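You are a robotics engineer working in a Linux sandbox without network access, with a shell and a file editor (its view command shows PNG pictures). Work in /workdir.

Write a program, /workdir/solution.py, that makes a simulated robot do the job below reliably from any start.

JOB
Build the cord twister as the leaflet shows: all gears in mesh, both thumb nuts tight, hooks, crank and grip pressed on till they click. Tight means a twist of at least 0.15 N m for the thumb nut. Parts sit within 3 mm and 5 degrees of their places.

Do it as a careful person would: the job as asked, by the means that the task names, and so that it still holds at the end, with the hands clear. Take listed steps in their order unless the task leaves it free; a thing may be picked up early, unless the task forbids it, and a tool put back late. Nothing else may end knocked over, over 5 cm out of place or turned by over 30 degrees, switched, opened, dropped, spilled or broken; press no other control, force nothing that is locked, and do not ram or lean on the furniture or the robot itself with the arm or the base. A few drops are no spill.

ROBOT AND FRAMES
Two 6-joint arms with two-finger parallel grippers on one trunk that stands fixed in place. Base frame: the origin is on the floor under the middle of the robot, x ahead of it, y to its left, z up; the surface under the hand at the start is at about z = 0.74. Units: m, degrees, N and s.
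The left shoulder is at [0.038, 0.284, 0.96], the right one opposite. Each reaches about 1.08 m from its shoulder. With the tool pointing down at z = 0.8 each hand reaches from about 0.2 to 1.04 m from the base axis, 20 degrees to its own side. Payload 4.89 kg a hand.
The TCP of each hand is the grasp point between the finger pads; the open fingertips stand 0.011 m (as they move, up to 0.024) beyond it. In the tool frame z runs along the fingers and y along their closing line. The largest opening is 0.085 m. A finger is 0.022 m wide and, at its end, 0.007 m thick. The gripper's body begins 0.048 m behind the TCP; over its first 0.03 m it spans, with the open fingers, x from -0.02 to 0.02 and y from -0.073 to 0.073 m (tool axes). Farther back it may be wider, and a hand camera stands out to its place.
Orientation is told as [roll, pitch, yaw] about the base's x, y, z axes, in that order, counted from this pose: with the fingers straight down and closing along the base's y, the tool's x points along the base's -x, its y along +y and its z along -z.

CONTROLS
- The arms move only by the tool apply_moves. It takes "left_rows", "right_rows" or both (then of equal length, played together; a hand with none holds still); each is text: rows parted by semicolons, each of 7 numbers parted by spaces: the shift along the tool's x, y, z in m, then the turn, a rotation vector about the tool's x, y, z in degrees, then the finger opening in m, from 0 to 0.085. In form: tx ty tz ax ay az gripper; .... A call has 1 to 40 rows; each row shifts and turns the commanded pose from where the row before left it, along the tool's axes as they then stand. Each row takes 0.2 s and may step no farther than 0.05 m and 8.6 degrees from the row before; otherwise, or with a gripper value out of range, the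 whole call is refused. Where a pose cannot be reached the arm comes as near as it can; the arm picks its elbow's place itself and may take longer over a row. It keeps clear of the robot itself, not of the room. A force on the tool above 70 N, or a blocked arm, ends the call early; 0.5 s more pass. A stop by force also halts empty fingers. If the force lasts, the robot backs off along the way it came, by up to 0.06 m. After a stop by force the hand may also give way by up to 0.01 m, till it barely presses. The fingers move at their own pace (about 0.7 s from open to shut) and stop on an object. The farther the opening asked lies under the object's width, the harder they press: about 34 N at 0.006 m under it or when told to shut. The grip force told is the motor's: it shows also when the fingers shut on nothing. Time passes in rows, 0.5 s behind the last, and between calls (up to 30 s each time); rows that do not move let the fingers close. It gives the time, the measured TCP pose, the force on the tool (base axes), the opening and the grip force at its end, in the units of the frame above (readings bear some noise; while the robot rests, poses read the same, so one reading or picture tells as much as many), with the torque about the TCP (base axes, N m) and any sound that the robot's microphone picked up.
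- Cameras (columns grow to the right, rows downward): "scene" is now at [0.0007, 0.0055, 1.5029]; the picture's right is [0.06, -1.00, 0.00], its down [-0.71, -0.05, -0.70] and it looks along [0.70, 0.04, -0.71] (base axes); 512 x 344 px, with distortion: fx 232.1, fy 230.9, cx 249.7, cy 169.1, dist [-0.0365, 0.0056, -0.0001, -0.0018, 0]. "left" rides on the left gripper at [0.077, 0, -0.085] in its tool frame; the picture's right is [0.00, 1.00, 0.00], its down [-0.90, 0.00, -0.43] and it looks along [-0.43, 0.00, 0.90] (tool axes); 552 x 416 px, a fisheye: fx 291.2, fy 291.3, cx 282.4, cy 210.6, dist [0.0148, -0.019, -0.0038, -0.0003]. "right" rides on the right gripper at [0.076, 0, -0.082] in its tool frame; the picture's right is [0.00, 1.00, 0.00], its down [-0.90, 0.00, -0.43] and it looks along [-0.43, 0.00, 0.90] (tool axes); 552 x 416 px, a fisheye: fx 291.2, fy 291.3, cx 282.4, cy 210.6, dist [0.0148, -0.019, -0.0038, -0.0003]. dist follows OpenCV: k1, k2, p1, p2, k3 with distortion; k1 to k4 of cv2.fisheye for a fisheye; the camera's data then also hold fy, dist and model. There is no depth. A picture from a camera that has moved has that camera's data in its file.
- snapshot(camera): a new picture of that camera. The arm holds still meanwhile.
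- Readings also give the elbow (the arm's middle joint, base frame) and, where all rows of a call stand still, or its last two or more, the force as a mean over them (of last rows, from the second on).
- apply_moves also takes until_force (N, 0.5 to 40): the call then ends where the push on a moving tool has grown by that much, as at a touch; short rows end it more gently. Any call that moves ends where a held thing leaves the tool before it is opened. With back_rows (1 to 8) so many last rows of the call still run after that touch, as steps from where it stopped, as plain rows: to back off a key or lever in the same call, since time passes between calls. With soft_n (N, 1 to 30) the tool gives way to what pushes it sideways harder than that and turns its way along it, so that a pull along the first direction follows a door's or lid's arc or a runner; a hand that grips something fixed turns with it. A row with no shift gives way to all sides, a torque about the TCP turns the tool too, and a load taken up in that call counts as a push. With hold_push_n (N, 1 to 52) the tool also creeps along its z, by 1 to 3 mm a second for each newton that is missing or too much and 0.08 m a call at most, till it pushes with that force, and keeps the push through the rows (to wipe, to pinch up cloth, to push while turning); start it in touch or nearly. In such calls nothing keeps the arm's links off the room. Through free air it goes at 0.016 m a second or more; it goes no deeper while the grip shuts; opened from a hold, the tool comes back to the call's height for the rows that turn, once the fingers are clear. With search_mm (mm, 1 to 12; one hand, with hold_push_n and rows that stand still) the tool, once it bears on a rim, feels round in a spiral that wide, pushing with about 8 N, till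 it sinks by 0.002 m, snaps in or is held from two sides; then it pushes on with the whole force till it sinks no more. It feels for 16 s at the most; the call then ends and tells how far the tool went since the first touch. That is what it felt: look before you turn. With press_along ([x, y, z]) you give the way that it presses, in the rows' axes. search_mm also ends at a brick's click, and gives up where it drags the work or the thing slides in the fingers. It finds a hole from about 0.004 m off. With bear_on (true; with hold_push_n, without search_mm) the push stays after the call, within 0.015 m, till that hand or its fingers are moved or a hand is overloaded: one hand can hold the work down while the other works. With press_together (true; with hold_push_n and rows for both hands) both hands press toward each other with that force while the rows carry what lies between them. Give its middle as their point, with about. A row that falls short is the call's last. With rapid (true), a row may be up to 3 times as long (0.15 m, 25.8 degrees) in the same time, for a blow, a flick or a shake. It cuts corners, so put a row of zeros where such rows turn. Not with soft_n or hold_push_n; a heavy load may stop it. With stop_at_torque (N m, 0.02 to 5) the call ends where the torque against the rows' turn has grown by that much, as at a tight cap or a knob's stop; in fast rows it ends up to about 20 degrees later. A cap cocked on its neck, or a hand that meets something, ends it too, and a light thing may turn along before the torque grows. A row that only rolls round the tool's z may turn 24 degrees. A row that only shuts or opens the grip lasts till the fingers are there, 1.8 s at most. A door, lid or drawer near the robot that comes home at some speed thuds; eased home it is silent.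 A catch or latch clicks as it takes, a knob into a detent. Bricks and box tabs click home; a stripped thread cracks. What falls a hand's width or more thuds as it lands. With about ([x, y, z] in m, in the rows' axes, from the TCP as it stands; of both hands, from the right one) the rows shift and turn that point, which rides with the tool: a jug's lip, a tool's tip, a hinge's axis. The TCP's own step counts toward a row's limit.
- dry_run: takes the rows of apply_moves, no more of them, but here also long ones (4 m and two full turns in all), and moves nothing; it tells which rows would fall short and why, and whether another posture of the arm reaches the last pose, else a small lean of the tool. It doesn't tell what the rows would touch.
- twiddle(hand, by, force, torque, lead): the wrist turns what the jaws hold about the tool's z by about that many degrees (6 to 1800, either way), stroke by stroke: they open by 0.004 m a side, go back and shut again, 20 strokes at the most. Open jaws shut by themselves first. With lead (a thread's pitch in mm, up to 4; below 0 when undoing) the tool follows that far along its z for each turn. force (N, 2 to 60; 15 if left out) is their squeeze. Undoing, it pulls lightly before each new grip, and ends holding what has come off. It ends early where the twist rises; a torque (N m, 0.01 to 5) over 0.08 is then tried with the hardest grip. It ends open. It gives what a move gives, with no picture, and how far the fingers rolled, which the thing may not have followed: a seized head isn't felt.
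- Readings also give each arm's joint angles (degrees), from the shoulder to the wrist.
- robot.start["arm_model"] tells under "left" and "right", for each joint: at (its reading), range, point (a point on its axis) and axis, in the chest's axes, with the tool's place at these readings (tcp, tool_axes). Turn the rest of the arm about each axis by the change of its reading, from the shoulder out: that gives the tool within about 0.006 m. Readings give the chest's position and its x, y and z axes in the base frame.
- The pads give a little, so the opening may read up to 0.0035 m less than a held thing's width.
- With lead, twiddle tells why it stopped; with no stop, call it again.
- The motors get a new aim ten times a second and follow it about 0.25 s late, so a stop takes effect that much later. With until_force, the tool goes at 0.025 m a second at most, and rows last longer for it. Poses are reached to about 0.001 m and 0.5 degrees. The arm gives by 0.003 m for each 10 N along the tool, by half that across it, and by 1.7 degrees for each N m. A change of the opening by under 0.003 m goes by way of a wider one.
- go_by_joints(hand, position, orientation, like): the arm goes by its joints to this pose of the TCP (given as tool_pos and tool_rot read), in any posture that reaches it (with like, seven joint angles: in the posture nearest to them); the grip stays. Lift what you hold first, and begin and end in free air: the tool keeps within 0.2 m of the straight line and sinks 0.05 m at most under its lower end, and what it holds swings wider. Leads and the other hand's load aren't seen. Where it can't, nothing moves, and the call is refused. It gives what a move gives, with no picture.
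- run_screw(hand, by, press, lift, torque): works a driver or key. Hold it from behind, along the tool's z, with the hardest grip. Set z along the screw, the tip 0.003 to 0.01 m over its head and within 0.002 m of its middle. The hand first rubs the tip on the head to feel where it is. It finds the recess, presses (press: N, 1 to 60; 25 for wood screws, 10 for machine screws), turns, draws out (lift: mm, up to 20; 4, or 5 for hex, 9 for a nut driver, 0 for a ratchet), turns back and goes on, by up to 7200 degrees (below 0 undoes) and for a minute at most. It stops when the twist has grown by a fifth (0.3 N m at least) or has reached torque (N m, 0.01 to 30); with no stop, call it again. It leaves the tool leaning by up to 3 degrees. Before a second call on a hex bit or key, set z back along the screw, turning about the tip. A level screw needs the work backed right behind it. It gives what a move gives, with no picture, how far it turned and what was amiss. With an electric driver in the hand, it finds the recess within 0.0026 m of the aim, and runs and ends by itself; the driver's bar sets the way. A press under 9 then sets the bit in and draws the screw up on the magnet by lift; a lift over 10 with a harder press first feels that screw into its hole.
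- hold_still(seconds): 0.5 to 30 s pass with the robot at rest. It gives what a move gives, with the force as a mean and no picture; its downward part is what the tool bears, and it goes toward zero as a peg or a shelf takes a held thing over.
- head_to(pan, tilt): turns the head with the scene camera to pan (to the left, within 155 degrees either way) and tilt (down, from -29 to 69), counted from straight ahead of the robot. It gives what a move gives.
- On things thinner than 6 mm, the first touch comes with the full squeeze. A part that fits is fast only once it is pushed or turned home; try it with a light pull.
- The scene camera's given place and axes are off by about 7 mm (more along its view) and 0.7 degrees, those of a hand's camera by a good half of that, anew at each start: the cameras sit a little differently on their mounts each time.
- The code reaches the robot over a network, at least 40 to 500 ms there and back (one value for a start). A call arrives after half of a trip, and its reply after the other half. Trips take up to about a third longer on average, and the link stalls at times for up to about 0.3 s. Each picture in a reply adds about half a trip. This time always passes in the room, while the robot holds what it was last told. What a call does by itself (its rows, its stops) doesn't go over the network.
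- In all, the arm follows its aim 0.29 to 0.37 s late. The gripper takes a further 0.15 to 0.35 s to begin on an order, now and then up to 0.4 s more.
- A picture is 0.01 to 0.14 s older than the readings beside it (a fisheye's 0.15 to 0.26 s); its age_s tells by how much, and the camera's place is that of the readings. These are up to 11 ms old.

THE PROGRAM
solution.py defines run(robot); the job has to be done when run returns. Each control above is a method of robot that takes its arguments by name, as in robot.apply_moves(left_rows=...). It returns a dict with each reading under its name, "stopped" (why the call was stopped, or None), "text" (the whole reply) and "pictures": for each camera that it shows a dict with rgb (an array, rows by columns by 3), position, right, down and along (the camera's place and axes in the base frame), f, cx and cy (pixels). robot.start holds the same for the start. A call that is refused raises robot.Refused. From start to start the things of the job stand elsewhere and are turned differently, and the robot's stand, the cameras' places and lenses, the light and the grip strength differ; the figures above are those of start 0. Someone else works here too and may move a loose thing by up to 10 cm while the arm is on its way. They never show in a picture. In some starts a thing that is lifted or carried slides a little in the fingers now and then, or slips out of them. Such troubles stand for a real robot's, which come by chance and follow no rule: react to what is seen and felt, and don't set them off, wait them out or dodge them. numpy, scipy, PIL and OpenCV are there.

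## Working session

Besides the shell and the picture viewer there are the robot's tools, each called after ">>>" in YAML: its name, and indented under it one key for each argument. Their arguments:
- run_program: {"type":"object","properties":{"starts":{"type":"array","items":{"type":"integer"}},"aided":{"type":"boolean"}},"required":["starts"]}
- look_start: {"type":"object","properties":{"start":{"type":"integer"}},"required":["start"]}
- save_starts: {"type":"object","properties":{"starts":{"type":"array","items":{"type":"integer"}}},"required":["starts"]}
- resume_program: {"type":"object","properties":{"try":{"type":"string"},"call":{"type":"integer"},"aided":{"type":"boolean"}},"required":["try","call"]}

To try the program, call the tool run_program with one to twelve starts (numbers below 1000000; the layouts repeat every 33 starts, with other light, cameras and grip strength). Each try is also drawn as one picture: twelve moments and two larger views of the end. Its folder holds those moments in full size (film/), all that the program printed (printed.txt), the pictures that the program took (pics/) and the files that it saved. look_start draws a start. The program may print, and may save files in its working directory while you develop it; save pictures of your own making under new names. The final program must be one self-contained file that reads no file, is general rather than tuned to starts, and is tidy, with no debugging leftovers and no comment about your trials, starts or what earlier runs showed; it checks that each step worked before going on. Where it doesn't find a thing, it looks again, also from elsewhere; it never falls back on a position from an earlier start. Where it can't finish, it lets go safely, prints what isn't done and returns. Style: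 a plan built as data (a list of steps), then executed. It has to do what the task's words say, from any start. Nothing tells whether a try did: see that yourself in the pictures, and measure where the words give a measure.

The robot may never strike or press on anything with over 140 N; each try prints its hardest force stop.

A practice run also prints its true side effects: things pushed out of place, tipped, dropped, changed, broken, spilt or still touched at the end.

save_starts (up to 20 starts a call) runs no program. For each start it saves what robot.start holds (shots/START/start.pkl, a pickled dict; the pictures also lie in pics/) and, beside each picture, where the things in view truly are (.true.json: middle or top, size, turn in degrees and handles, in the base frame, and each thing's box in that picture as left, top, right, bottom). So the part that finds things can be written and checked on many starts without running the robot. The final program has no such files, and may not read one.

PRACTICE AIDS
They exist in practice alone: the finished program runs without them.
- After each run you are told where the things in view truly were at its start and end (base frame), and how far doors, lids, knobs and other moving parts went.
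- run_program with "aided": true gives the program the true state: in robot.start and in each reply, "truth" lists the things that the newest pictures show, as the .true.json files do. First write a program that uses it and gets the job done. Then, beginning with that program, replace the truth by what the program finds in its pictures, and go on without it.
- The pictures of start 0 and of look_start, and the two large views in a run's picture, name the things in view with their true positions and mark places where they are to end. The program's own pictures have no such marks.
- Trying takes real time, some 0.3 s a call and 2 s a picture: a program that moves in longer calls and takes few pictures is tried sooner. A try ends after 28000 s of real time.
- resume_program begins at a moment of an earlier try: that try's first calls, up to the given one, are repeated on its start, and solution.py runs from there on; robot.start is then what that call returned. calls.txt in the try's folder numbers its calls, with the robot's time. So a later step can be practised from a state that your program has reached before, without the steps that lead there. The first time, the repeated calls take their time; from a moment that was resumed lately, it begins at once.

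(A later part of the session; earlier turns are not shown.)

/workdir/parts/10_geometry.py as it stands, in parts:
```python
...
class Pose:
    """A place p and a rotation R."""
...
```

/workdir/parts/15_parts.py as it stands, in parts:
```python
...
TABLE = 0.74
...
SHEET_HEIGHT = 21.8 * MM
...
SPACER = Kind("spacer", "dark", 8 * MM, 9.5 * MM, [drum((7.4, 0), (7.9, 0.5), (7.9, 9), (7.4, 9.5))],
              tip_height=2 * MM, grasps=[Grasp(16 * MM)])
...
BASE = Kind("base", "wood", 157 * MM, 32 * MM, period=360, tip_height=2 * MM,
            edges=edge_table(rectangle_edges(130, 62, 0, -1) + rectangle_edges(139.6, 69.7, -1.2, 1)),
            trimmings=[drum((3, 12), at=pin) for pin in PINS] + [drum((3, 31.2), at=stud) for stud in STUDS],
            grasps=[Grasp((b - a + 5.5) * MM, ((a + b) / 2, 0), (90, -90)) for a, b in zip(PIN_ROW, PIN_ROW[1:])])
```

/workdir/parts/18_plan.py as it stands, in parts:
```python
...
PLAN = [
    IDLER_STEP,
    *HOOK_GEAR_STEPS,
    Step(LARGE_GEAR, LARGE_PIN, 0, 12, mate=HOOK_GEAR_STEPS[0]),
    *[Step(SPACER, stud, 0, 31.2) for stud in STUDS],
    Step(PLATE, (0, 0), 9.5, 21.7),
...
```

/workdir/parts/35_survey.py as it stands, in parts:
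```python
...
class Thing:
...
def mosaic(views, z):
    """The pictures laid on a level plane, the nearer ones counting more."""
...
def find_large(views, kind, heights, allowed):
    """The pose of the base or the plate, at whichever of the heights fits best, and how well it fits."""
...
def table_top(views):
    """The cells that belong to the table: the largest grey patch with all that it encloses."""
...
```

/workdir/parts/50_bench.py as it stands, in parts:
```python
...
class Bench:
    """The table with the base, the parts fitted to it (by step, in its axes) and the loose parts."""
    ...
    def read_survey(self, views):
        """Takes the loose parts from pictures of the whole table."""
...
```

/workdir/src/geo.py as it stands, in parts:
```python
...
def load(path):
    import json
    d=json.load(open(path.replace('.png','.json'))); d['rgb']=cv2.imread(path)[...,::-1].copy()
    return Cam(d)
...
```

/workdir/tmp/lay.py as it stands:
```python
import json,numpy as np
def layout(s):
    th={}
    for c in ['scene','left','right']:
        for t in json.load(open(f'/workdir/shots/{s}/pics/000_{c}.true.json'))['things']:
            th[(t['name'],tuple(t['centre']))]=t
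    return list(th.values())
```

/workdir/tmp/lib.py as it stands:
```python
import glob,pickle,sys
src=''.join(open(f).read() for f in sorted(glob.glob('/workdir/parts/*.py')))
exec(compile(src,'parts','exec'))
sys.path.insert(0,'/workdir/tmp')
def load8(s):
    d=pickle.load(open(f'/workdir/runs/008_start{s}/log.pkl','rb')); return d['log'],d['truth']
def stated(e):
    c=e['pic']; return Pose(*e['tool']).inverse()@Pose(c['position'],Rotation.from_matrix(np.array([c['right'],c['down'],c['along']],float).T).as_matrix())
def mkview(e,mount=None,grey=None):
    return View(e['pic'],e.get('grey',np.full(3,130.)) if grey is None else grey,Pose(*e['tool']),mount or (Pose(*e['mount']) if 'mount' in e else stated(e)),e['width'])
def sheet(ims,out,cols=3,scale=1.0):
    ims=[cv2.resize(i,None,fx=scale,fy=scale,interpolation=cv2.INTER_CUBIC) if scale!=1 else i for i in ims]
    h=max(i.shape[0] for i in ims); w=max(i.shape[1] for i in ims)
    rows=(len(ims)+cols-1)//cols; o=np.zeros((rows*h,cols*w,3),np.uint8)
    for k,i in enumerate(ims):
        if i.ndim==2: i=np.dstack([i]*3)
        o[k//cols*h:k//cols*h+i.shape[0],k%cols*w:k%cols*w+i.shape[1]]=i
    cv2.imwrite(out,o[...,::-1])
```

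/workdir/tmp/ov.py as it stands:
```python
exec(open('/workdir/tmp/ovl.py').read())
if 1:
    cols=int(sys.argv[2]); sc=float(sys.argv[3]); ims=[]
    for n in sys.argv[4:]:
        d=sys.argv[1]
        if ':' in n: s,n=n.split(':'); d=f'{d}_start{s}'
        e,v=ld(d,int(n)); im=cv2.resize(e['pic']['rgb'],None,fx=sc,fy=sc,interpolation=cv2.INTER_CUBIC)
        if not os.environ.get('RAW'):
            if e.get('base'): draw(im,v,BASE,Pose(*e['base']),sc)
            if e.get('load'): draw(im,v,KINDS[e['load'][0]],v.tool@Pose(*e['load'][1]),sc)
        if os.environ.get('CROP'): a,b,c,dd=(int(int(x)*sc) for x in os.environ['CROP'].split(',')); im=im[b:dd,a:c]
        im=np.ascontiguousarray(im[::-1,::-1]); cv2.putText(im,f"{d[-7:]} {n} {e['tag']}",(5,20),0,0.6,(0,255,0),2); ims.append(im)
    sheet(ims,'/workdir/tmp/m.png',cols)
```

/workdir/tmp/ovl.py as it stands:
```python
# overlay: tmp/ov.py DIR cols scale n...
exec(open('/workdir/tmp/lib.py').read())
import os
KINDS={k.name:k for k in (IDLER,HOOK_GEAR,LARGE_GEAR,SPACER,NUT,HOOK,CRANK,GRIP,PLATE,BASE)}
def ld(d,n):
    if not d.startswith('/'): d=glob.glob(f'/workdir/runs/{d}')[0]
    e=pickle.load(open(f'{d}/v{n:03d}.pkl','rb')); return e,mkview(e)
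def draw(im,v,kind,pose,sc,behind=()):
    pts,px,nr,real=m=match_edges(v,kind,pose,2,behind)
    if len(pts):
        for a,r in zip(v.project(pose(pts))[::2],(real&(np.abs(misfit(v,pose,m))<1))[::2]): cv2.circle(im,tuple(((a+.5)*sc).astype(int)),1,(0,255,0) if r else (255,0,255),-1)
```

```bash
cd /workdir; python3 - <<'E'
import pickle,glob
f=sorted(glob.glob('runs/013_start6/v*.pkl'))[-1]
e=pickle.load(open(f,'rb'))
print(e['tag'])
t=e['truth']
print(type(t))
for x in (t if isinstance(t,list) else t.items()): print(str(x)[:330])
s=pickle.load(open('shots/1/start.pkl','rb'))
print(s['arm_model']['left']['range'], s['arm_model']['left']['at'])
E
sed -n 1,200p tmp/mock.py | cut -c1-220
```

```text
take
<class 'list'>
{'name': 'twister base', 'centre': [0.867, -0.124, 0.766], 'size': [0.28, 0.14, 0.053], 'yaw': -80.0, 'tilt': 0, 'foot_top_z': [0.74, 0.793]}
{'name': 'idler gear', 'centre': [0.871, -0.149, 0.773], 'size': [0.041, 0.041, 0.023], 'yaw': 63.0, 'tilt': 0, 'foot_top_z': [0.762, 0.785]}
{'name': 'large gear', 'centre': [0.857, -0.07, 0.777], 'size': [0.059, 0.058, 0.03], 'yaw': 76.0, 'tilt': 0, 'foot_top_z': [0.762, 0.792]}
{'name': 'hook gear', 'centre': [0.907, -0.143, 0.777], 'size': [0.041, 0.041, 0.03], 'yaw': -148.0, 'tilt': 0, 'foot_top_z': [0.762, 0.792]}
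{'name': 'hook gear', 'centre': [0.836, -0.155, 0.777], 'size': [0.041, 0.041, 0.03], 'yaw': -28.0, 'tilt': 0, 'foot_top_z': [0.762, 0.792]}
{'name': 'hook gear', 'centre': [0.865, -0.114, 0.777], 'size': [0.041, 0.041, 0.03], 'yaw': 92.0, 'tilt': 0, 'foot_top_z': [0.762, 0.792]}
{'name': 'hook gear', 'centre': [0.878, -0.184, 0.777], 'size': [0.041, 0.041, 0.03], 'yaw': -177.0, 'tilt': 0, 'foot_top_z': [0.762, 0.792]}
{'name': 'spacer', 'centre': [0.848, -0.02, 0.767], 'size': [0.016, 0.016, 0.01], 'yaw': 145.0, 'tilt': 0, 'foot_top_z': [0.762, 0.771]}
{'name': 'spacer', 'centre': [0.886, -0.23, 0.767], 'size': [0.016, 0.016, 0.01], 'yaw': 24.0, 'tilt': 0, 'foot_top_z': [0.762, 0.771]}
{'name': 'cross plate', 'centre': [0.766, -0.173, 0.76], 'size': [0.242, 0.104, 0.008], 'yaw': 158.0, 'tilt': 10, 'foot_top_z': [0.735, 0.786]}
{'name': 'thumb nut', 'centre': [0.86, -0.429, 0.747], 'size': [0.026, 0.026, 0.014], 'yaw': -97.0, 'tilt': 0, 'foot_top_z': [0.74, 0.754]}
{'name': 'thumb nut', 'centre': [0.915, -0.308, 0.747], 'size': [0.026, 0.026, 0.014], 'yaw': 101.0, 'tilt': 0, 'foot_top_z': [0.74, 0.754]}
{'name': 'cord hook', 'centre': [1.001, 0.033, 0.759], 'size': [0.021, 0.021, 0.037], 'yaw': 28.0, 'tilt': 0, 'foot_top_z': [0.74, 0.777]}
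{'name': 'cord hook', 'centre': [0.948, -0.447, 0.759], 'size': [0.021, 0.021, 0.037], 'yaw': 147.0, 'tilt': 0, 'foot_top_z': [0.74, 0.777]}
{'name': 'cord hook', 'centre': [0.785, -0.414, 0.759], 'size': [0.021, 0.021, 0.037], 'yaw': -129.0, 'tilt': 0, 'foot_top_z': [0.74, 0.777]}
{'name': 'cord hook', 'centre': [0.681, -0.244, 0.759], 'size': [0.021, 0.021, 0.037], 'yaw': 17.0, 'tilt': 0, 'foot_top_z': [0.74, 0.777]}
[[-170.0, 170.0], [-95.0, 112.0], [0.0, 0.0], [2.0, 164.0], [-66.0, 273.0], [-170.0, 170.0], [-175.0, 175.0]] [10.15, 14.21, 0.0, 96.19, 110.4, 90.0, 10.15]
# a kinematic stand-in with drawn pictures, to shake out logic errors
exec(open('/workdir/tmp/lib.py').read())
from lay import layout
import copy,time,io,contextlib
np.set_printoptions(precision=3,suppress=True,linewidth=200)
KINDS={k.name:k for k in (IDLER,HOOK_GEAR,LARGE_GEAR,SPACER,NUT,HOOK,CRANK,GRIP,PLATE)}
COL={IDLER:(170,30,35),HOOK_GEAR:(200,160,25),LARGE_GEAR:(30,70,160),SPACER:(30,30,32),NUT:(38,38,40),HOOK:(150,150,150),CRANK:(35,120,55),GRIP:(170,30,35),PLATE:(200,180,135)}
class Refused(Exception): pass
class Mock:
    Refused=Refused
    def __init__(s,n,events=()):
        s.rng=np.random.default_rng(n); st=pickle.load(open(f'/workdir/shots/{n}/start.pkl','rb')); s.start=st; s.t=0; s.calls=0; s.notes=[]; s.events=list(events); s.n=n
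        s.things=[]; s.on={}; s.turns={}
        for t in layout(n):
            p=Pose.flat(*t['centre'][:2],TABLE,t['yaw'])
            if t['name']=='twister base': s.base=Thing(BASE,p.raised(SHEET_HEIGHT))
            elif t['name']=='cross plate': s.things.append(Thing(PLATE,p.raised(.016))); s.rest=Thing(PLATE_REST,p)
            else: s.things.append(Thing(KINDS[t['name']],p))
        for k in KINDS.values():
            while sum(t.kind is k for t in s.things)<sum(x.kind is k for x in PLAN):
                p=Pose.flat(s.rng.uniform(.6,1.0),s.rng.uniform(-.55,.05),TABLE,s.rng.uniform(0,360))
                if s.free(p.p,.05): s.things.append(Thing(k,p))
        s.front=min(.575,min(t.pose.p[0] for t in s.things)-.01)
        s.geo={h:Arm(s,h) for h in ('left','right')}
        s.cmd={h:a.tool for h,a in s.geo.items()}; s.tool=dict(s.cmd); s.w={h:.085 for h in s.geo}; s.held={h:None for h in s.geo}
        s.mount={h:a.mount.nudged(s.rng.normal(0,1,6)*(2,2,4,.3,.3,.3)) for h,a in s.geo.items()}
        s.rays={}; s.minclear=(1,None); s.picks=0; s.shots=0
        for h in s.geo: st['pictures'][h]['rgb']=s.render(h)
    def free(s,p,m,skip=None):
        return not footprint(s.base.shell(),m)[cells(p)] and all(np.linalg.norm(t.shell()[:,:2]-p[:2],axis=1).min()>m for t in s.things+[s.rest] if t is not skip)
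    def render(s,h):
        pic=s.start['pictures'][h]; big=dict(pic); big.update(rgb=np.zeros((2,2,3)),f=pic['f']*2,fy=pic['fy']*2,cx=pic['cx']*2+.5,cy=pic['cy']*2+.5)
        v=View(big,1,s.tool[h],s.mount[h],s.w[h]); H,W=pic['rgb'].shape[:2]; im=np.full((2*H,2*W,3),(175,160,140),np.uint8)
        def poly(corners,c):
            pts=np.vstack([np.linspace(a,b,40) for a,b in zip(corners,np.roll(corners,-1,0))]); cv2.fillPoly(im,[np.round(v.project(pts)*16).astype(np.int32)],c,shift=4)
        def solid(p,c): cv2.fillConvexPoly(im,cv2.convexHull(np.round(v.project(p)*16).astype(np.int32)),c,shift=4)
        rect=lambda a,b,z,u=0:np.array([(u+a,b,z),(u-a,b,z),(u-a,-b,z),(u+a,-b,z)])*MM
        def box(pose,a,b,z0,z1,c,u=0):
            lo,hi=pose(rect(a,b,z0,u)),pose(rect(a,b,z1,u))
            for k in range(4): poly(np.array([lo[k-1],lo[k],hi[k],hi[k-1]]),c)
            poly(hi,c)
        poly(np.array([(s.front,-.7,TABLE),(1.3,-.7,TABLE),(1.3,.6,TABLE),(s.front,.6,TABLE)]),(126,128,131))
        box(s.rest.pose,95,22,0,16,(170,150,115))
        b=s.base.pose; box(b,139.6,69.7,-21.8,-1.2,(180,140,95)); poly(b(rect(130,62,0)),(140,140,141))
        for pin in PINS+STUDS: solid(b(drum((2.7,0),(2.7,12 if pin in PINS else 31),at=pin)),(95,95,95))
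        held=[x[0] for x in s.held.values() if x]
        for t in sorted(s.things,key=lambda t:(t in held,round(t.pose.p[2],3),-np.linalg.norm(t.pose.p-v.eye.p))):
            if t.kind is PLATE:
                under=im.copy(); box(t.pose,121,15,0,8,COL[PLATE]); box(t.pose,15,52,0,8,COL[PLATE],25)
                for pin in PINS+STUDS: solid(t.pose(drum((8.55 if pin in PINS else 3.45,8),at=pin)),(110,105,95))
            else:
                for x in t.kind.solids: solid(t.pose(x),COL[t.kind])
                if t.kind is HOOK: solid(t.pose(drum((10.5,13.5))),(205,205,205))
        for x in gripper_solids(s.w[h]): solid(s.tool[h](x),(45,43,42))
        im=cv2.GaussianBlur(cv2.resize(im,(W,H),interpolation=cv2.INTER_AREA),(0,0),.6)
        return np.clip(im+s.rng.normal(0,1.5,im.shape),0,255).astype(np.uint8)
    def reply(s,stopped=None,text=''):
        s.calls+=1; s.t+=.8; r=dict(stopped=stopped,text=text,time_s=s.t)
        for h in s.geo:
            r[h+'_tool_pos']=s.tool[h].p.copy(); r[h+'_tool_rot']=Rotation.from_matrix(s.tool[h].R@TOOL_DOWN).as_euler('xyz',degrees=True); r[h+'_width']=s.w[h]; r[h+'_joint angles']=[0]*7; r[h+'_force']=[0,0,0]; r[h+'_g
        return r
    def snapshot(s,camera):
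        s.shots+=1; r=s.reply(); r['pictures']={camera:dict(s.start['pictures'][camera],rgb=s.render(camera))}; return r
    def seat(s,st): return s.base.pose((*(np.array(st.spot)*MM),st.level*MM)) if st.kind is not GRIP else [t for t in s.things if t.kind is CRANK][0].pose((.025,0,.012))
    def floor(s,t):
        if t.kind is BASE: return t.pose.p[2],None
        for st in PLAN:
            if st.kind is t.kind and st not in s.on and gap(s.seat(st),t.pose.p)<.008:
                z=s.seat(st)[2]
                return (z+(THREAD_START if st.kind is NUT else 0),st) if gap(s.seat(st),t.pose.p)<.0009 else (z+st.entry*MM,None)
        return (TABLE+.016 if t.kind is PLATE and gap(t.pose.p,s.rest.pose.p)<.02 else TABLE),None
    def shift_base(s,new):
        d=new@s.base.pose.inverse(); s.base.pose=new
        for t in s.on.values(): t.pose=d@t.pose
    def put(s,h,pose):
        s.cmd[h]=pose; s.tool[h]=pose; force=0; sound=''
        if s.held[h]:
            t,ih=s.held[h]; p=pose@ih
            if t is s.base: s.shift_base(Pose.flat(*p.p[:2],TABLE+SHEET_HEIGHT,p.yaw))
            else:
                before=t.pose.p[2]; t.pose=p; z,st=s.floor(t); d=z-p.p[2]
                if 0<d<.006: s.tool[h]=pose.raised(d); t.pose=p.raised(d); force=d*3300
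                if st and st.finish=='click' and before-z>.001>=t.pose.p[2]-z: sound='heard: snap'
        own=s.held[h][0] if s.held[h] else None; tool=s.tool[h]
        for t in s.things+[s.base,s.rest]:
            if t is own or gap(t.pose.p,tool.p)>.25: continue
            c=clearance(tool,s.w[h],s.w[h],t.shell())
            inside=gap(t.pose.p,tool((0,0,.024)))<.02 or t.kind in (PLATE,BASE) and c>-.004
            if c<.001 and not inside: s.notes.append(f'call {s.calls}: hand {c*1000:.1f} from {t.kind.name}')
            if own and t is not s.base and t not in s.on.values() and not (own.kind is PLATE and t is s.rest) and not (own is s.base and t in s.on.values()):
                a,b=own.shell()[::3],t.shell()[::3]
                if a[:,2].min()-(.02 if own is s.base else 0)<b[:,2].max() and np.linalg.norm(a[:,None,:2]-b[None,:,:2],axis=2).min()<.004: s.notes.append(f'call {s.calls}: {own.kind.name} hits {t.kind.name}')
        o='left' if h=='right' else 'right'
        if gap(tool.p,s.tool[o].p)<.25: s.notes.append(f'call {s.calls}: hands near')
        return force,sound
    def grip(s,h,w):
        if s.held[h]:
            if w>s.w[h]+.001:
                t=s.held[h][0]; s.held[h]=None; s.w[h]=w
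                if t is not s.base:
                    z,st=s.floor(t)
                    if t.pose.p[2]-z>.002: s.notes.append(f'{t.kind.name} dropped {t.pose.p[2]-z:.3f}')
                    t.pose=Pose.flat(*t.pose.p[:2],z,t.pose.yaw)
                    if st:
                        s.on[st]=t
                        if st.mate and st.kind.period:
                            m=s.on[st.mate]; ph=bearing(t.pose.p-m.pose.p); na,nb=360/m.kind.period,360/t.kind.period
                            e=wrap(ph+180-(180-na*(ph-m.pose.yaw))/nb-t.pose.yaw,t.kind.period)
                            if abs(e)>3: s.notes.append(f'mesh off {e:.1f}')
                        if st.kind.period==360 and abs(wrap(t.pose.yaw-s.base.pose.yaw))>1: s.notes.append(f'{st.kind.name} yaw off')
            return
        if w<s.w[h]:
            for t in s.things+[s.base]:
                for g in t.kind.grasps:
                    q=s.tool[h].inverse()(t.pose((g.spot[0]*MM,g.spot[1]*MM,t.kind.tip_height)))
                    if abs(q[0])<.011 and abs(q[1])<.006 and abs(q[2]-.024)<.006 and w<g.width<s.w[h] and t not in s.on.values():
                        s.held[h]=(t,(s.tool[h].inverse()@t.pose).shifted((0,-q[1],0))); s.w[h]=g.width; s.picks+=1; return
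        s.w[h]=w
    def happen(s,h):
        for e in list(s.events):
            if e(s,h): s.events.remove(e)
    def apply_moves(s,left_rows=None,right_rows=None,until_force=None,hold_push_n=None,search_mm=None):
        h='left' if left_rows else 'right'; rows=np.array([r.split() for r in (left_rows or right_rows).split(';')],float); text=''
        if len(rows)>40 or np.linalg.norm(rows[:,:3],axis=1).max()>.05 or np.linalg.norm(rows[:,3:6],axis=1).max()>8.6 or rows[:,6].max()>.085: raise Refused('rows')
        if hold_push_n:
            t=s.held[h][0]; st=min((x for x in PLAN if x.kind is t.kind),key=lambda x:gap(s.seat(x),t.pose.p)); d=s.seat(st)-t.pose.p; s.t+=5; s.notes.append('search' if search_mm else 'push')
            if search_mm and gap(d,(0,0))<.004: text=s.put(h,s.tool[h].shifted(d+UP*THREAD_START*(st.kind is NUT)))[1]
            s.cmd[h]=s.tool[h]; return s.reply('sank',text)
        for r in rows:
            pose=s.cmd[h]@Pose(r[:3],turn(r[3:6])); s.t+=max(.2,np.linalg.norm(r[:3])/.025 if until_force else 0)
            if s.geo[h].spare_reach(pose)<0 or abs(s.geo[h].twist(pose))>175: s.notes.append(f'call {s.calls}: short {pose.p} {s.geo[h].twist(pose):.0f}'); return s.reply(None,'falls short')
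            f,snd=s.put(h,pose); text+=snd; s.grip(h,r[6]); s.happen(h)
            if until_force and f>until_force: s.cmd[h]=s.tool[h]; return s.reply('force',text)
        return s.reply(None,text)
    def go_by_joints(s,hand,position,orientation,like):
        pose=Pose(position,Rotation.from_euler('xyz',orientation,degrees=True).as_matrix()@TOOL_DOWN)
        if s.geo[hand].spare_reach(pose)<0: s.notes.append('gbj refused'); raise Refused('reach')
        s.put(hand,pose); s.t+=.4; return s.reply()
    def twiddle(s,hand,by,force,torque,lead):
        t=min((t for t in s.things if t.kind is NUT),key=lambda t:gap(t.pose.p,s.tool[hand].p)); s.t+=66; s.w[hand]=.039
        if gap(t.pose.p,s.tool[hand].p)>.01: s.w[hand]=0; return s.reply('the grip shut on nothing')
        z=s.base.pose.p[2]+.0175; t.pose=t.pose.at_level(max(z,t.pose.p[2]-.0025))
        return s.reply('the twist at the wrist rose to the torque asked for' if t.pose.p[2]<=z+1e-6 else None)
def mover(kind,dist=.08):
    def e(s,h):
        for t in ([s.base] if kind is BASE else s.things):
            if t.kind is kind and t not in s.on.values() and not s.held[h] and gap(t.pose.p,s.tool[h].p)<.05 and s.tool[h].p[2]<.89 and s.picks>0 or t is s.base and s.picks==4:
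                for _ in range(200):
                    a=s.rng.uniform(0,7); p=t.pose.shifted(dist*np.array([math.cos(a),math.sin(a),0]))
                    if kind is BASE:
                        if not any(footprint(p(BASE.shell()),.01)[cells(x.shell())].any() for x in s.things+[s.rest] if x not in s.on.values() and x.pose.p[2]<.76): s.shift_base(p); return True
                    elif s.free(p.p,.04,t) and .59<p.p[0]<1.02: t.pose=p; return True
                return True
    return e
def slipper(kind,out):
    def e(s,h):
        if s.held[h] and s.held[h][0].kind is kind and s.held[h][0].pose.p[2]>.785:
            t,ih=s.held[h]
            if out: s.held[h]=None; s.w[h]=0; t.pose=Pose.flat(*t.pose.p[:2]+.01,TABLE,t.pose.yaw)
            else: s.held[h]=(t,Pose((.002,0,.003))@Pose((0,0,.02),turn((0,4,0)))@Pose((0,0,-.02))@ih)
            return True
    return e
if __name__=='__main__':
    ev=os.environ.get('EV') if (os:=__import__('os')) else None
    for n in map(int,sys.argv[1:]):
        t0=time.time(); m=Mock(n,eval(ev) if ev else ()); b0=m.base.pose.p.copy()
        try: run(m)
        except Exception:
            import traceback; traceback.print_exc()
        seen=[]; [seen.append(x) for x in m.notes if x.split(':')[-1][:6]+x[-8:] not in [y.split(':')[-1][:6]+y[-8:] for y in seen] or ':' not in x]
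        print(f'== {n}: on {len(m.on)} picks {m.picks} shots {m.shots} calls {m.calls} sim {m.t:.0f} base moved {m.base.pose.p[:2]-b0[:2]} cpu {time.time()-t0:.0f}',seen[:14],flush=True)
```

```bash
cd /workdir; cat > tmp/sv.py <<'E'
# replay a logged survey: tmp/sv.py DIR lastcall
exec(open('/workdir/tmp/ovl.py').read())
def survey_views(d,last):
    fs=[f for f in sorted(glob.glob(f'/workdir/runs/{d}/v*.pkl')) if int(f[-7:-4])<=last]
    es=[e for e in (pickle.load(open(f,'rb')) for f in fs[-20:]) if e['tag']=='survey'][-8:]
    return es,[mkview(e) for e in es]
E
cat > tmp/s1.py <<'E'
exec(open('/workdir/tmp/sv.py').read())
es,vs=survey_views('013_start12',22)
tb=table_top(vs); print(find_large(vs,BASE,[TABLE+SHEET_HEIGHT],tb)[1], find_large(vs,BASE,[TABLE+SHEET_HEIGHT],tb)[0].p, tb.sum())
m=mosaic(vs,TABLE+SHEET_HEIGHT); a=np.clip(m*128,0,255).astype(np.uint8); a[~tb]//=2
ims=[a[::-1,::-1]]
_c=confirm
def confirm(views,kind,guess):
    r=_c(views,kind,guess)
    if kind is SPACER: print('   ',np.round(r[0].p*1000),round(r[1],2))
    return r
for d,n in (('013_start1',204),('013_start4',257)):
    es,vs=survey_views(d,n); b=Bench([]); b.table=table_top(vs); b.base=Thing(BASE,Pose(*es[-1]['base'])); b.fitted={PLAN[k]:Pose(*p) for k,p in es[-1]['fitted'].items()}
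    print(d,[t['centre'] for e in es for t in e['truth'] if t['name']=='spacer'][:4]); b.read_survey(vs)
    a=np.clip(mosaic(vs,TABLE+.008)*128,0,255).astype(np.uint8); a[~b.table]//=2; ims.append(a[::-1,::-1])
sheet(ims,'/workdir/tmp/m.png',1,1.3)
E
python3 tmp/s1.py; grep -B6 -A3 "no spacer" runs/013_start4/log.txt | cut -c1-300;  grep -B9 -A3 "no spacer" runs/013_start1/log.txt | cut -c1-300
```

```text
0.3872832369942196 [0.86809927 0.18491013 0.7618    ] 157007
013_start1 [[0.663, -0.057, 0.767], [0.962, -0.243, 0.745], [0.663, -0.057, 0.767], [0.962, -0.243, 0.745]]
    [ 612. -752.  740.] 0.0
    [ 606. -726.  740.] 0.0
    [ 576. -626.  740.] 0.0
    [ 598. -694.  740.] 0.0
    [ 588. -660.  740.] 0.0
    [ 582. -644.  740.] 0.0
    [ 594. -678.  740.] 0.0
 251  462     see_base base [-0.   0.4  0. ] yaw 0.0 tilt 0.0 q 0.99
 253  470  lower True [-0.1  0.1  0.1] twist 0
 257  475     see_base base [ 0.1 -0.3  0. ] yaw -0.1 tilt 0.0 q 0.99
 257  475     see_on_pin spacer [0.1 0.3 0.7] yaw 0.0 tilt 0.0 q 0.86
 257  475  seated (np.float64(-0.3), 0.86)
 257  475 STEP 7 spacer
 257  475 TROUBLE no spacer is seen within reach
 277  501 SURVEY 10 [('plate', 847, 220), ('b nut', 748, -344), ('b nut', 633, -157), (' grip', 643, -229), ('crank', 746, -396), (' hook', 929, -345), (' hook', 864, -359), ('pacer', 672, -471), (' hook', 689, -318), (' hook', 718, -472)]
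 277  501 STEP 7 spacer
 277  501  take right spacer [ 672.4 -471.1  740. ] twist 0 lean 0 merit 10.0
 177  297     see_base base [-0.1 -0.1  0. ] yaw -0.0 tilt 0.0 q 0.99
 177  297     see_on_pin spacer [ 0.3 -0.3  1.2] yaw 0.0 tilt 0.0 q 0.85
 177  297  seated (np.float64(0.2), 0.85)
 177  297 STEP 7 spacer
 177  297  take left base [769.1 -45.7 761.8] twist -60 lean 0 merit -80.5
 182  307     sight base [ 0.2 -0.9  0. ] q 0.95
 184  311 TROUBLE the fingers met something over the base
 204  337 SURVEY 8 [('plate', 892, 225), (' hook', 907, -334), (' hook', 812, -372), (' hook', 748, -456), (' grip', 847, -260), ('b nut', 629, -370), ('crank', 755, -238), ('b nut', 631, -510)]
 204  337 STEP 7 spacer
 204  337 TROUBLE no spacer is seen within reach
 224  371 SURVEY 10 [('plate', 893, 225), ('pacer', 962, -242), (' hook', 748, -457), (' grip', 846, -259), (' hook', 811, -372), (' hook', 905, -333), ('b nut', 627, -369), (' hook', 673, -410), ('b nut', 631, -510), ('crank', 755, -238)]
 224  371 STEP 7 spacer
 224  371  take right spacer [ 962.3 -242.4  740. ] twist 0 lean 4 merit 9.2Traceback (most recent call last):
  File "/workdir/tmp/s1.py", line 12, in <module>
    es,vs=survey_views(d,n); b=Bench([]); b.table=table_top(vs); b.base=Thing(BASE,Pose(*es[-1]['base'])); b.fitted={PLAN[k]:Pose(*p) for k,p in es[-1]['fitted'].items()}
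                                                  ~~~~~~~~~^^^^
  File "parts", line 683, in table_top
  File "parts", line 589, in mosaic
TypeError: 'float' object is not subscriptable
```

View /workdir/tmp/m.png

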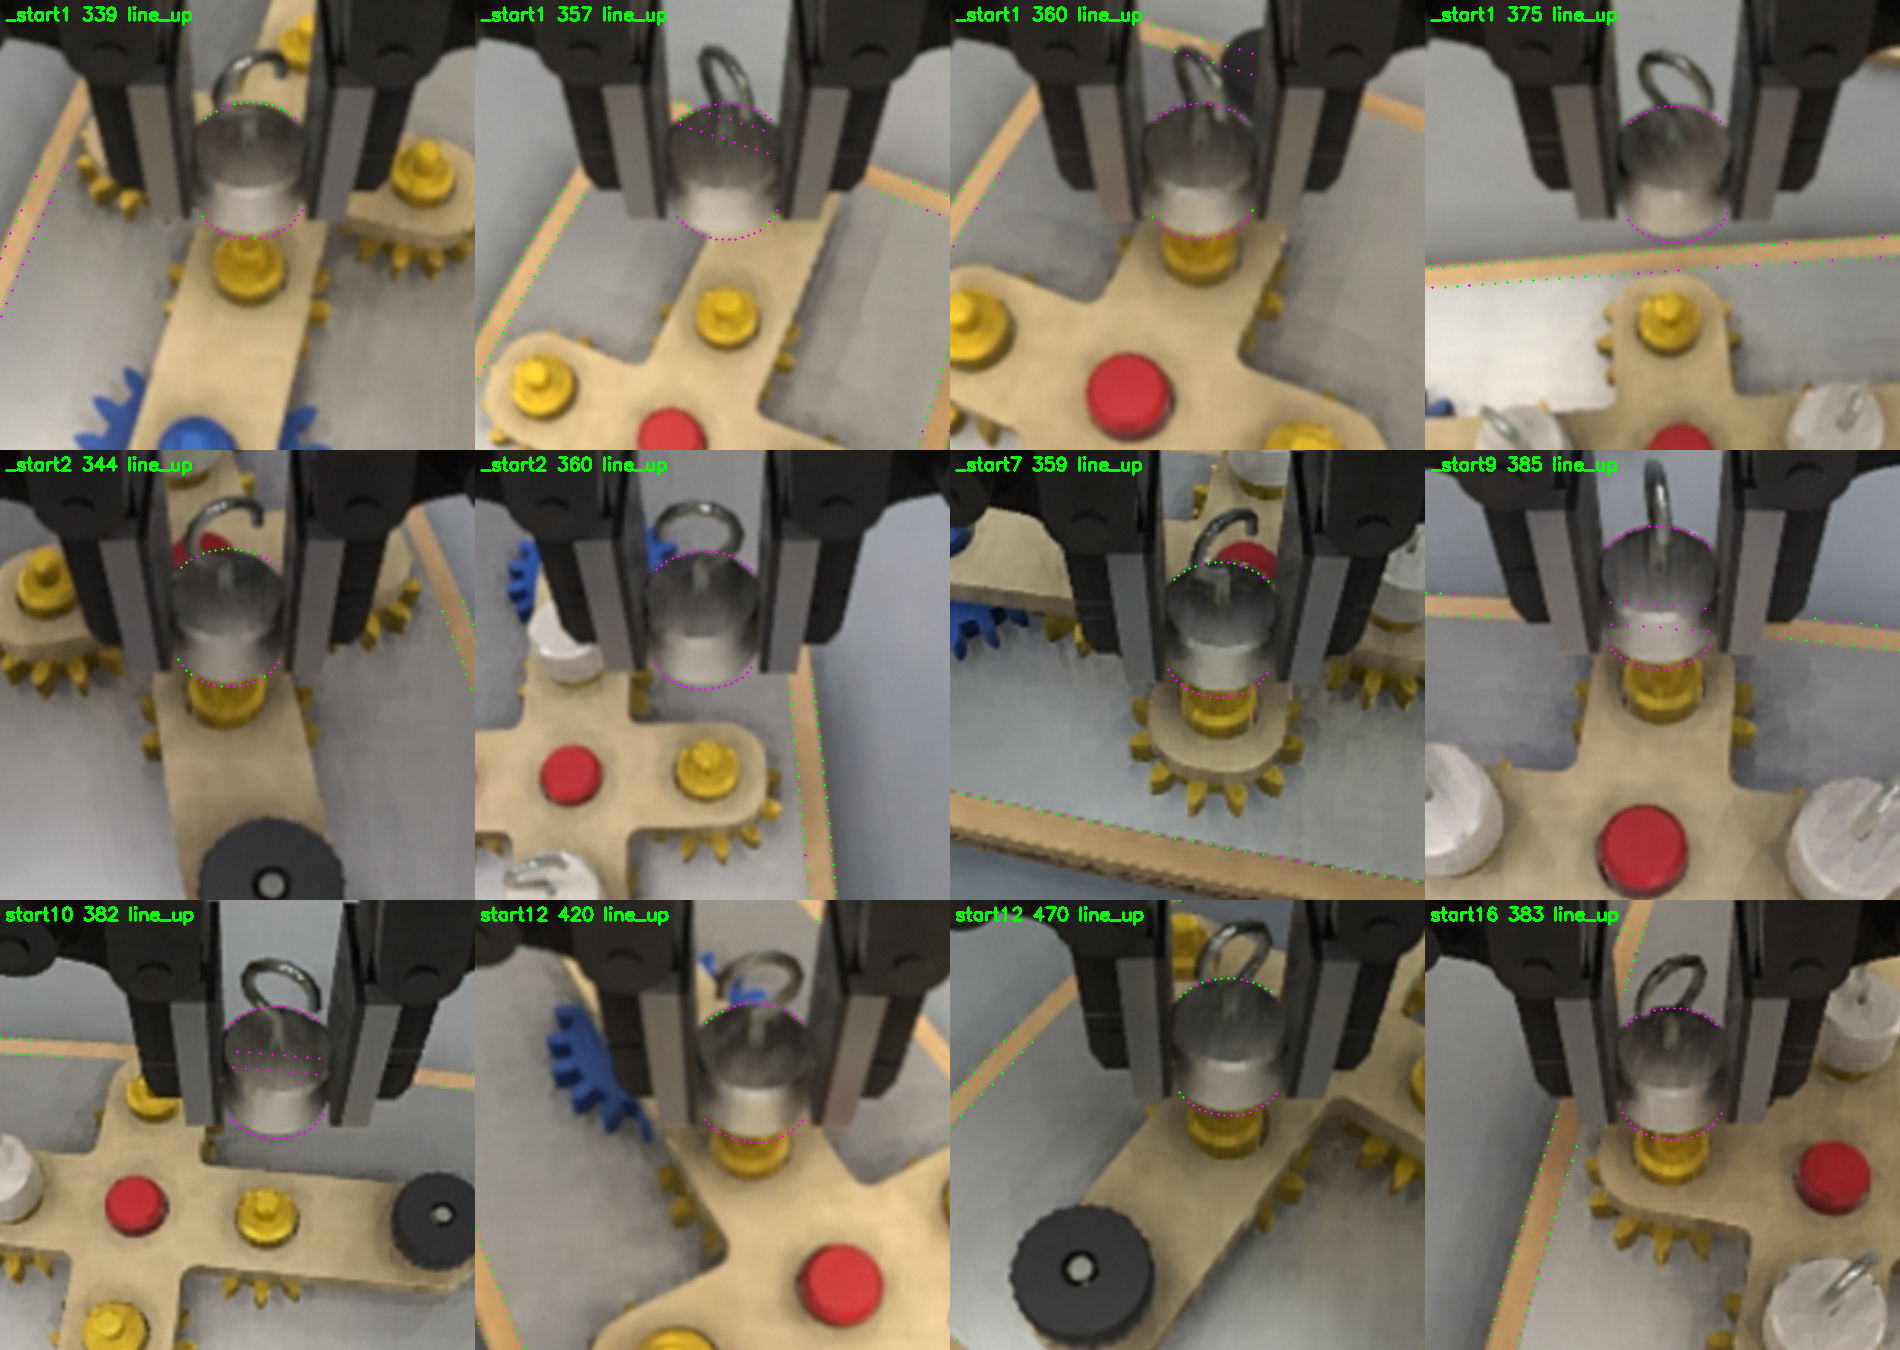

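```bash
cd /workdir; sed -i 's/fs\[-20:\]/fs/' tmp/sv.py; sed -i "s/b.base=Thing(BASE,Pose(\*es\[-1\]\['base'\]))/b.base=Thing(BASE,find_large(vs,BASE,[TABLE+SHEET_HEIGHT],b.table)[0])/" tmp/s1.py; python3 tmp/s1.py; grep SURVEY runs/013_start4/log.txt | cut -c1-400
```

```text
0.3872832369942196 [0.86809927 0.18491013 0.7618    ] 157007
013_start1 [[0.663, -0.057, 0.767], [0.962, -0.243, 0.745], [0.663, -0.057, 0.767], [0.962, -0.243, 0.745]]
    [ 612. -752.  740.] 0.0
    [ 606. -726.  740.] 0.0
    [ 576. -626.  740.] 0.0
    [ 598. -694.  740.] 0.0
    [ 588. -660.  740.] 0.0
    [ 582. -644.  740.] 0.0
    [ 594. -678.  740.] 0.0
013_start4 [[0.673, -0.471, 0.745], [0.683, -0.03, 0.745], [0.673, -0.471, 0.745], [0.683, -0.03, 0.745]]
    [ 594. -672.  740.] 0.0
    [ 608. -726.  740.] 0.0
    [ 604. -708.  740.] 0.0
    [ 600. -692.  740.] 0.0
    [ 580. -628.  740.] 0.0
    [ 588. -652.  740.] 0.0
    [ 612. -744.  740.] 0.0
    [683. -30. 740.] 1.0
  46   72 SURVEY 17 [('plate', 847, 220), ('pacer', 683, -30), ('b nut', 633, -157), (' grip', 643, -228), ('b nut', 747, -345), (' gear', 907, 48), (' hook', 687, -319), (' gear', 720, 139), (' gear', 690, 292), (' hook', 865, -359), (' gear', 585, 223), ('crank', 744, -393), (' gear', 686, 31), (' gear', 1017, 101), (' hook', 927, -344), ('pacer', 672, -470), (' hook', 718, -471)]
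  98  166 SURVEY 14 [('plate', 848, 220), ('pacer', 683, -29), (' grip', 643, -228), (' hook', 863, -358), ('b nut', 634, -157), (' gear', 907, 48), ('crank', 746, -394), (' hook', 927, -344), (' gear', 1017, 101), ('b nut', 749, -344), (' gear', 769, 22), (' gear', 691, 292), (' hook', 718, -472), (' gear', 585, 224)]
 277  501 SURVEY 10 [('plate', 847, 220), ('b nut', 748, -344), ('b nut', 633, -157), (' grip', 643, -229), ('crank', 746, -396), (' hook', 929, -345), (' hook', 864, -359), ('pacer', 672, -471), (' hook', 689, -318), (' hook', 718, -472)]
 341  625 SURVEY 9 [('plate', 809, -19), ('b nut', 749, -346), ('b nut', 633, -157), (' grip', 643, -229), (' hook', 865, -360), (' hook', 929, -345), ('crank', 745, -393), (' hook', 687, -319), (' hook', 718, -471)]
```

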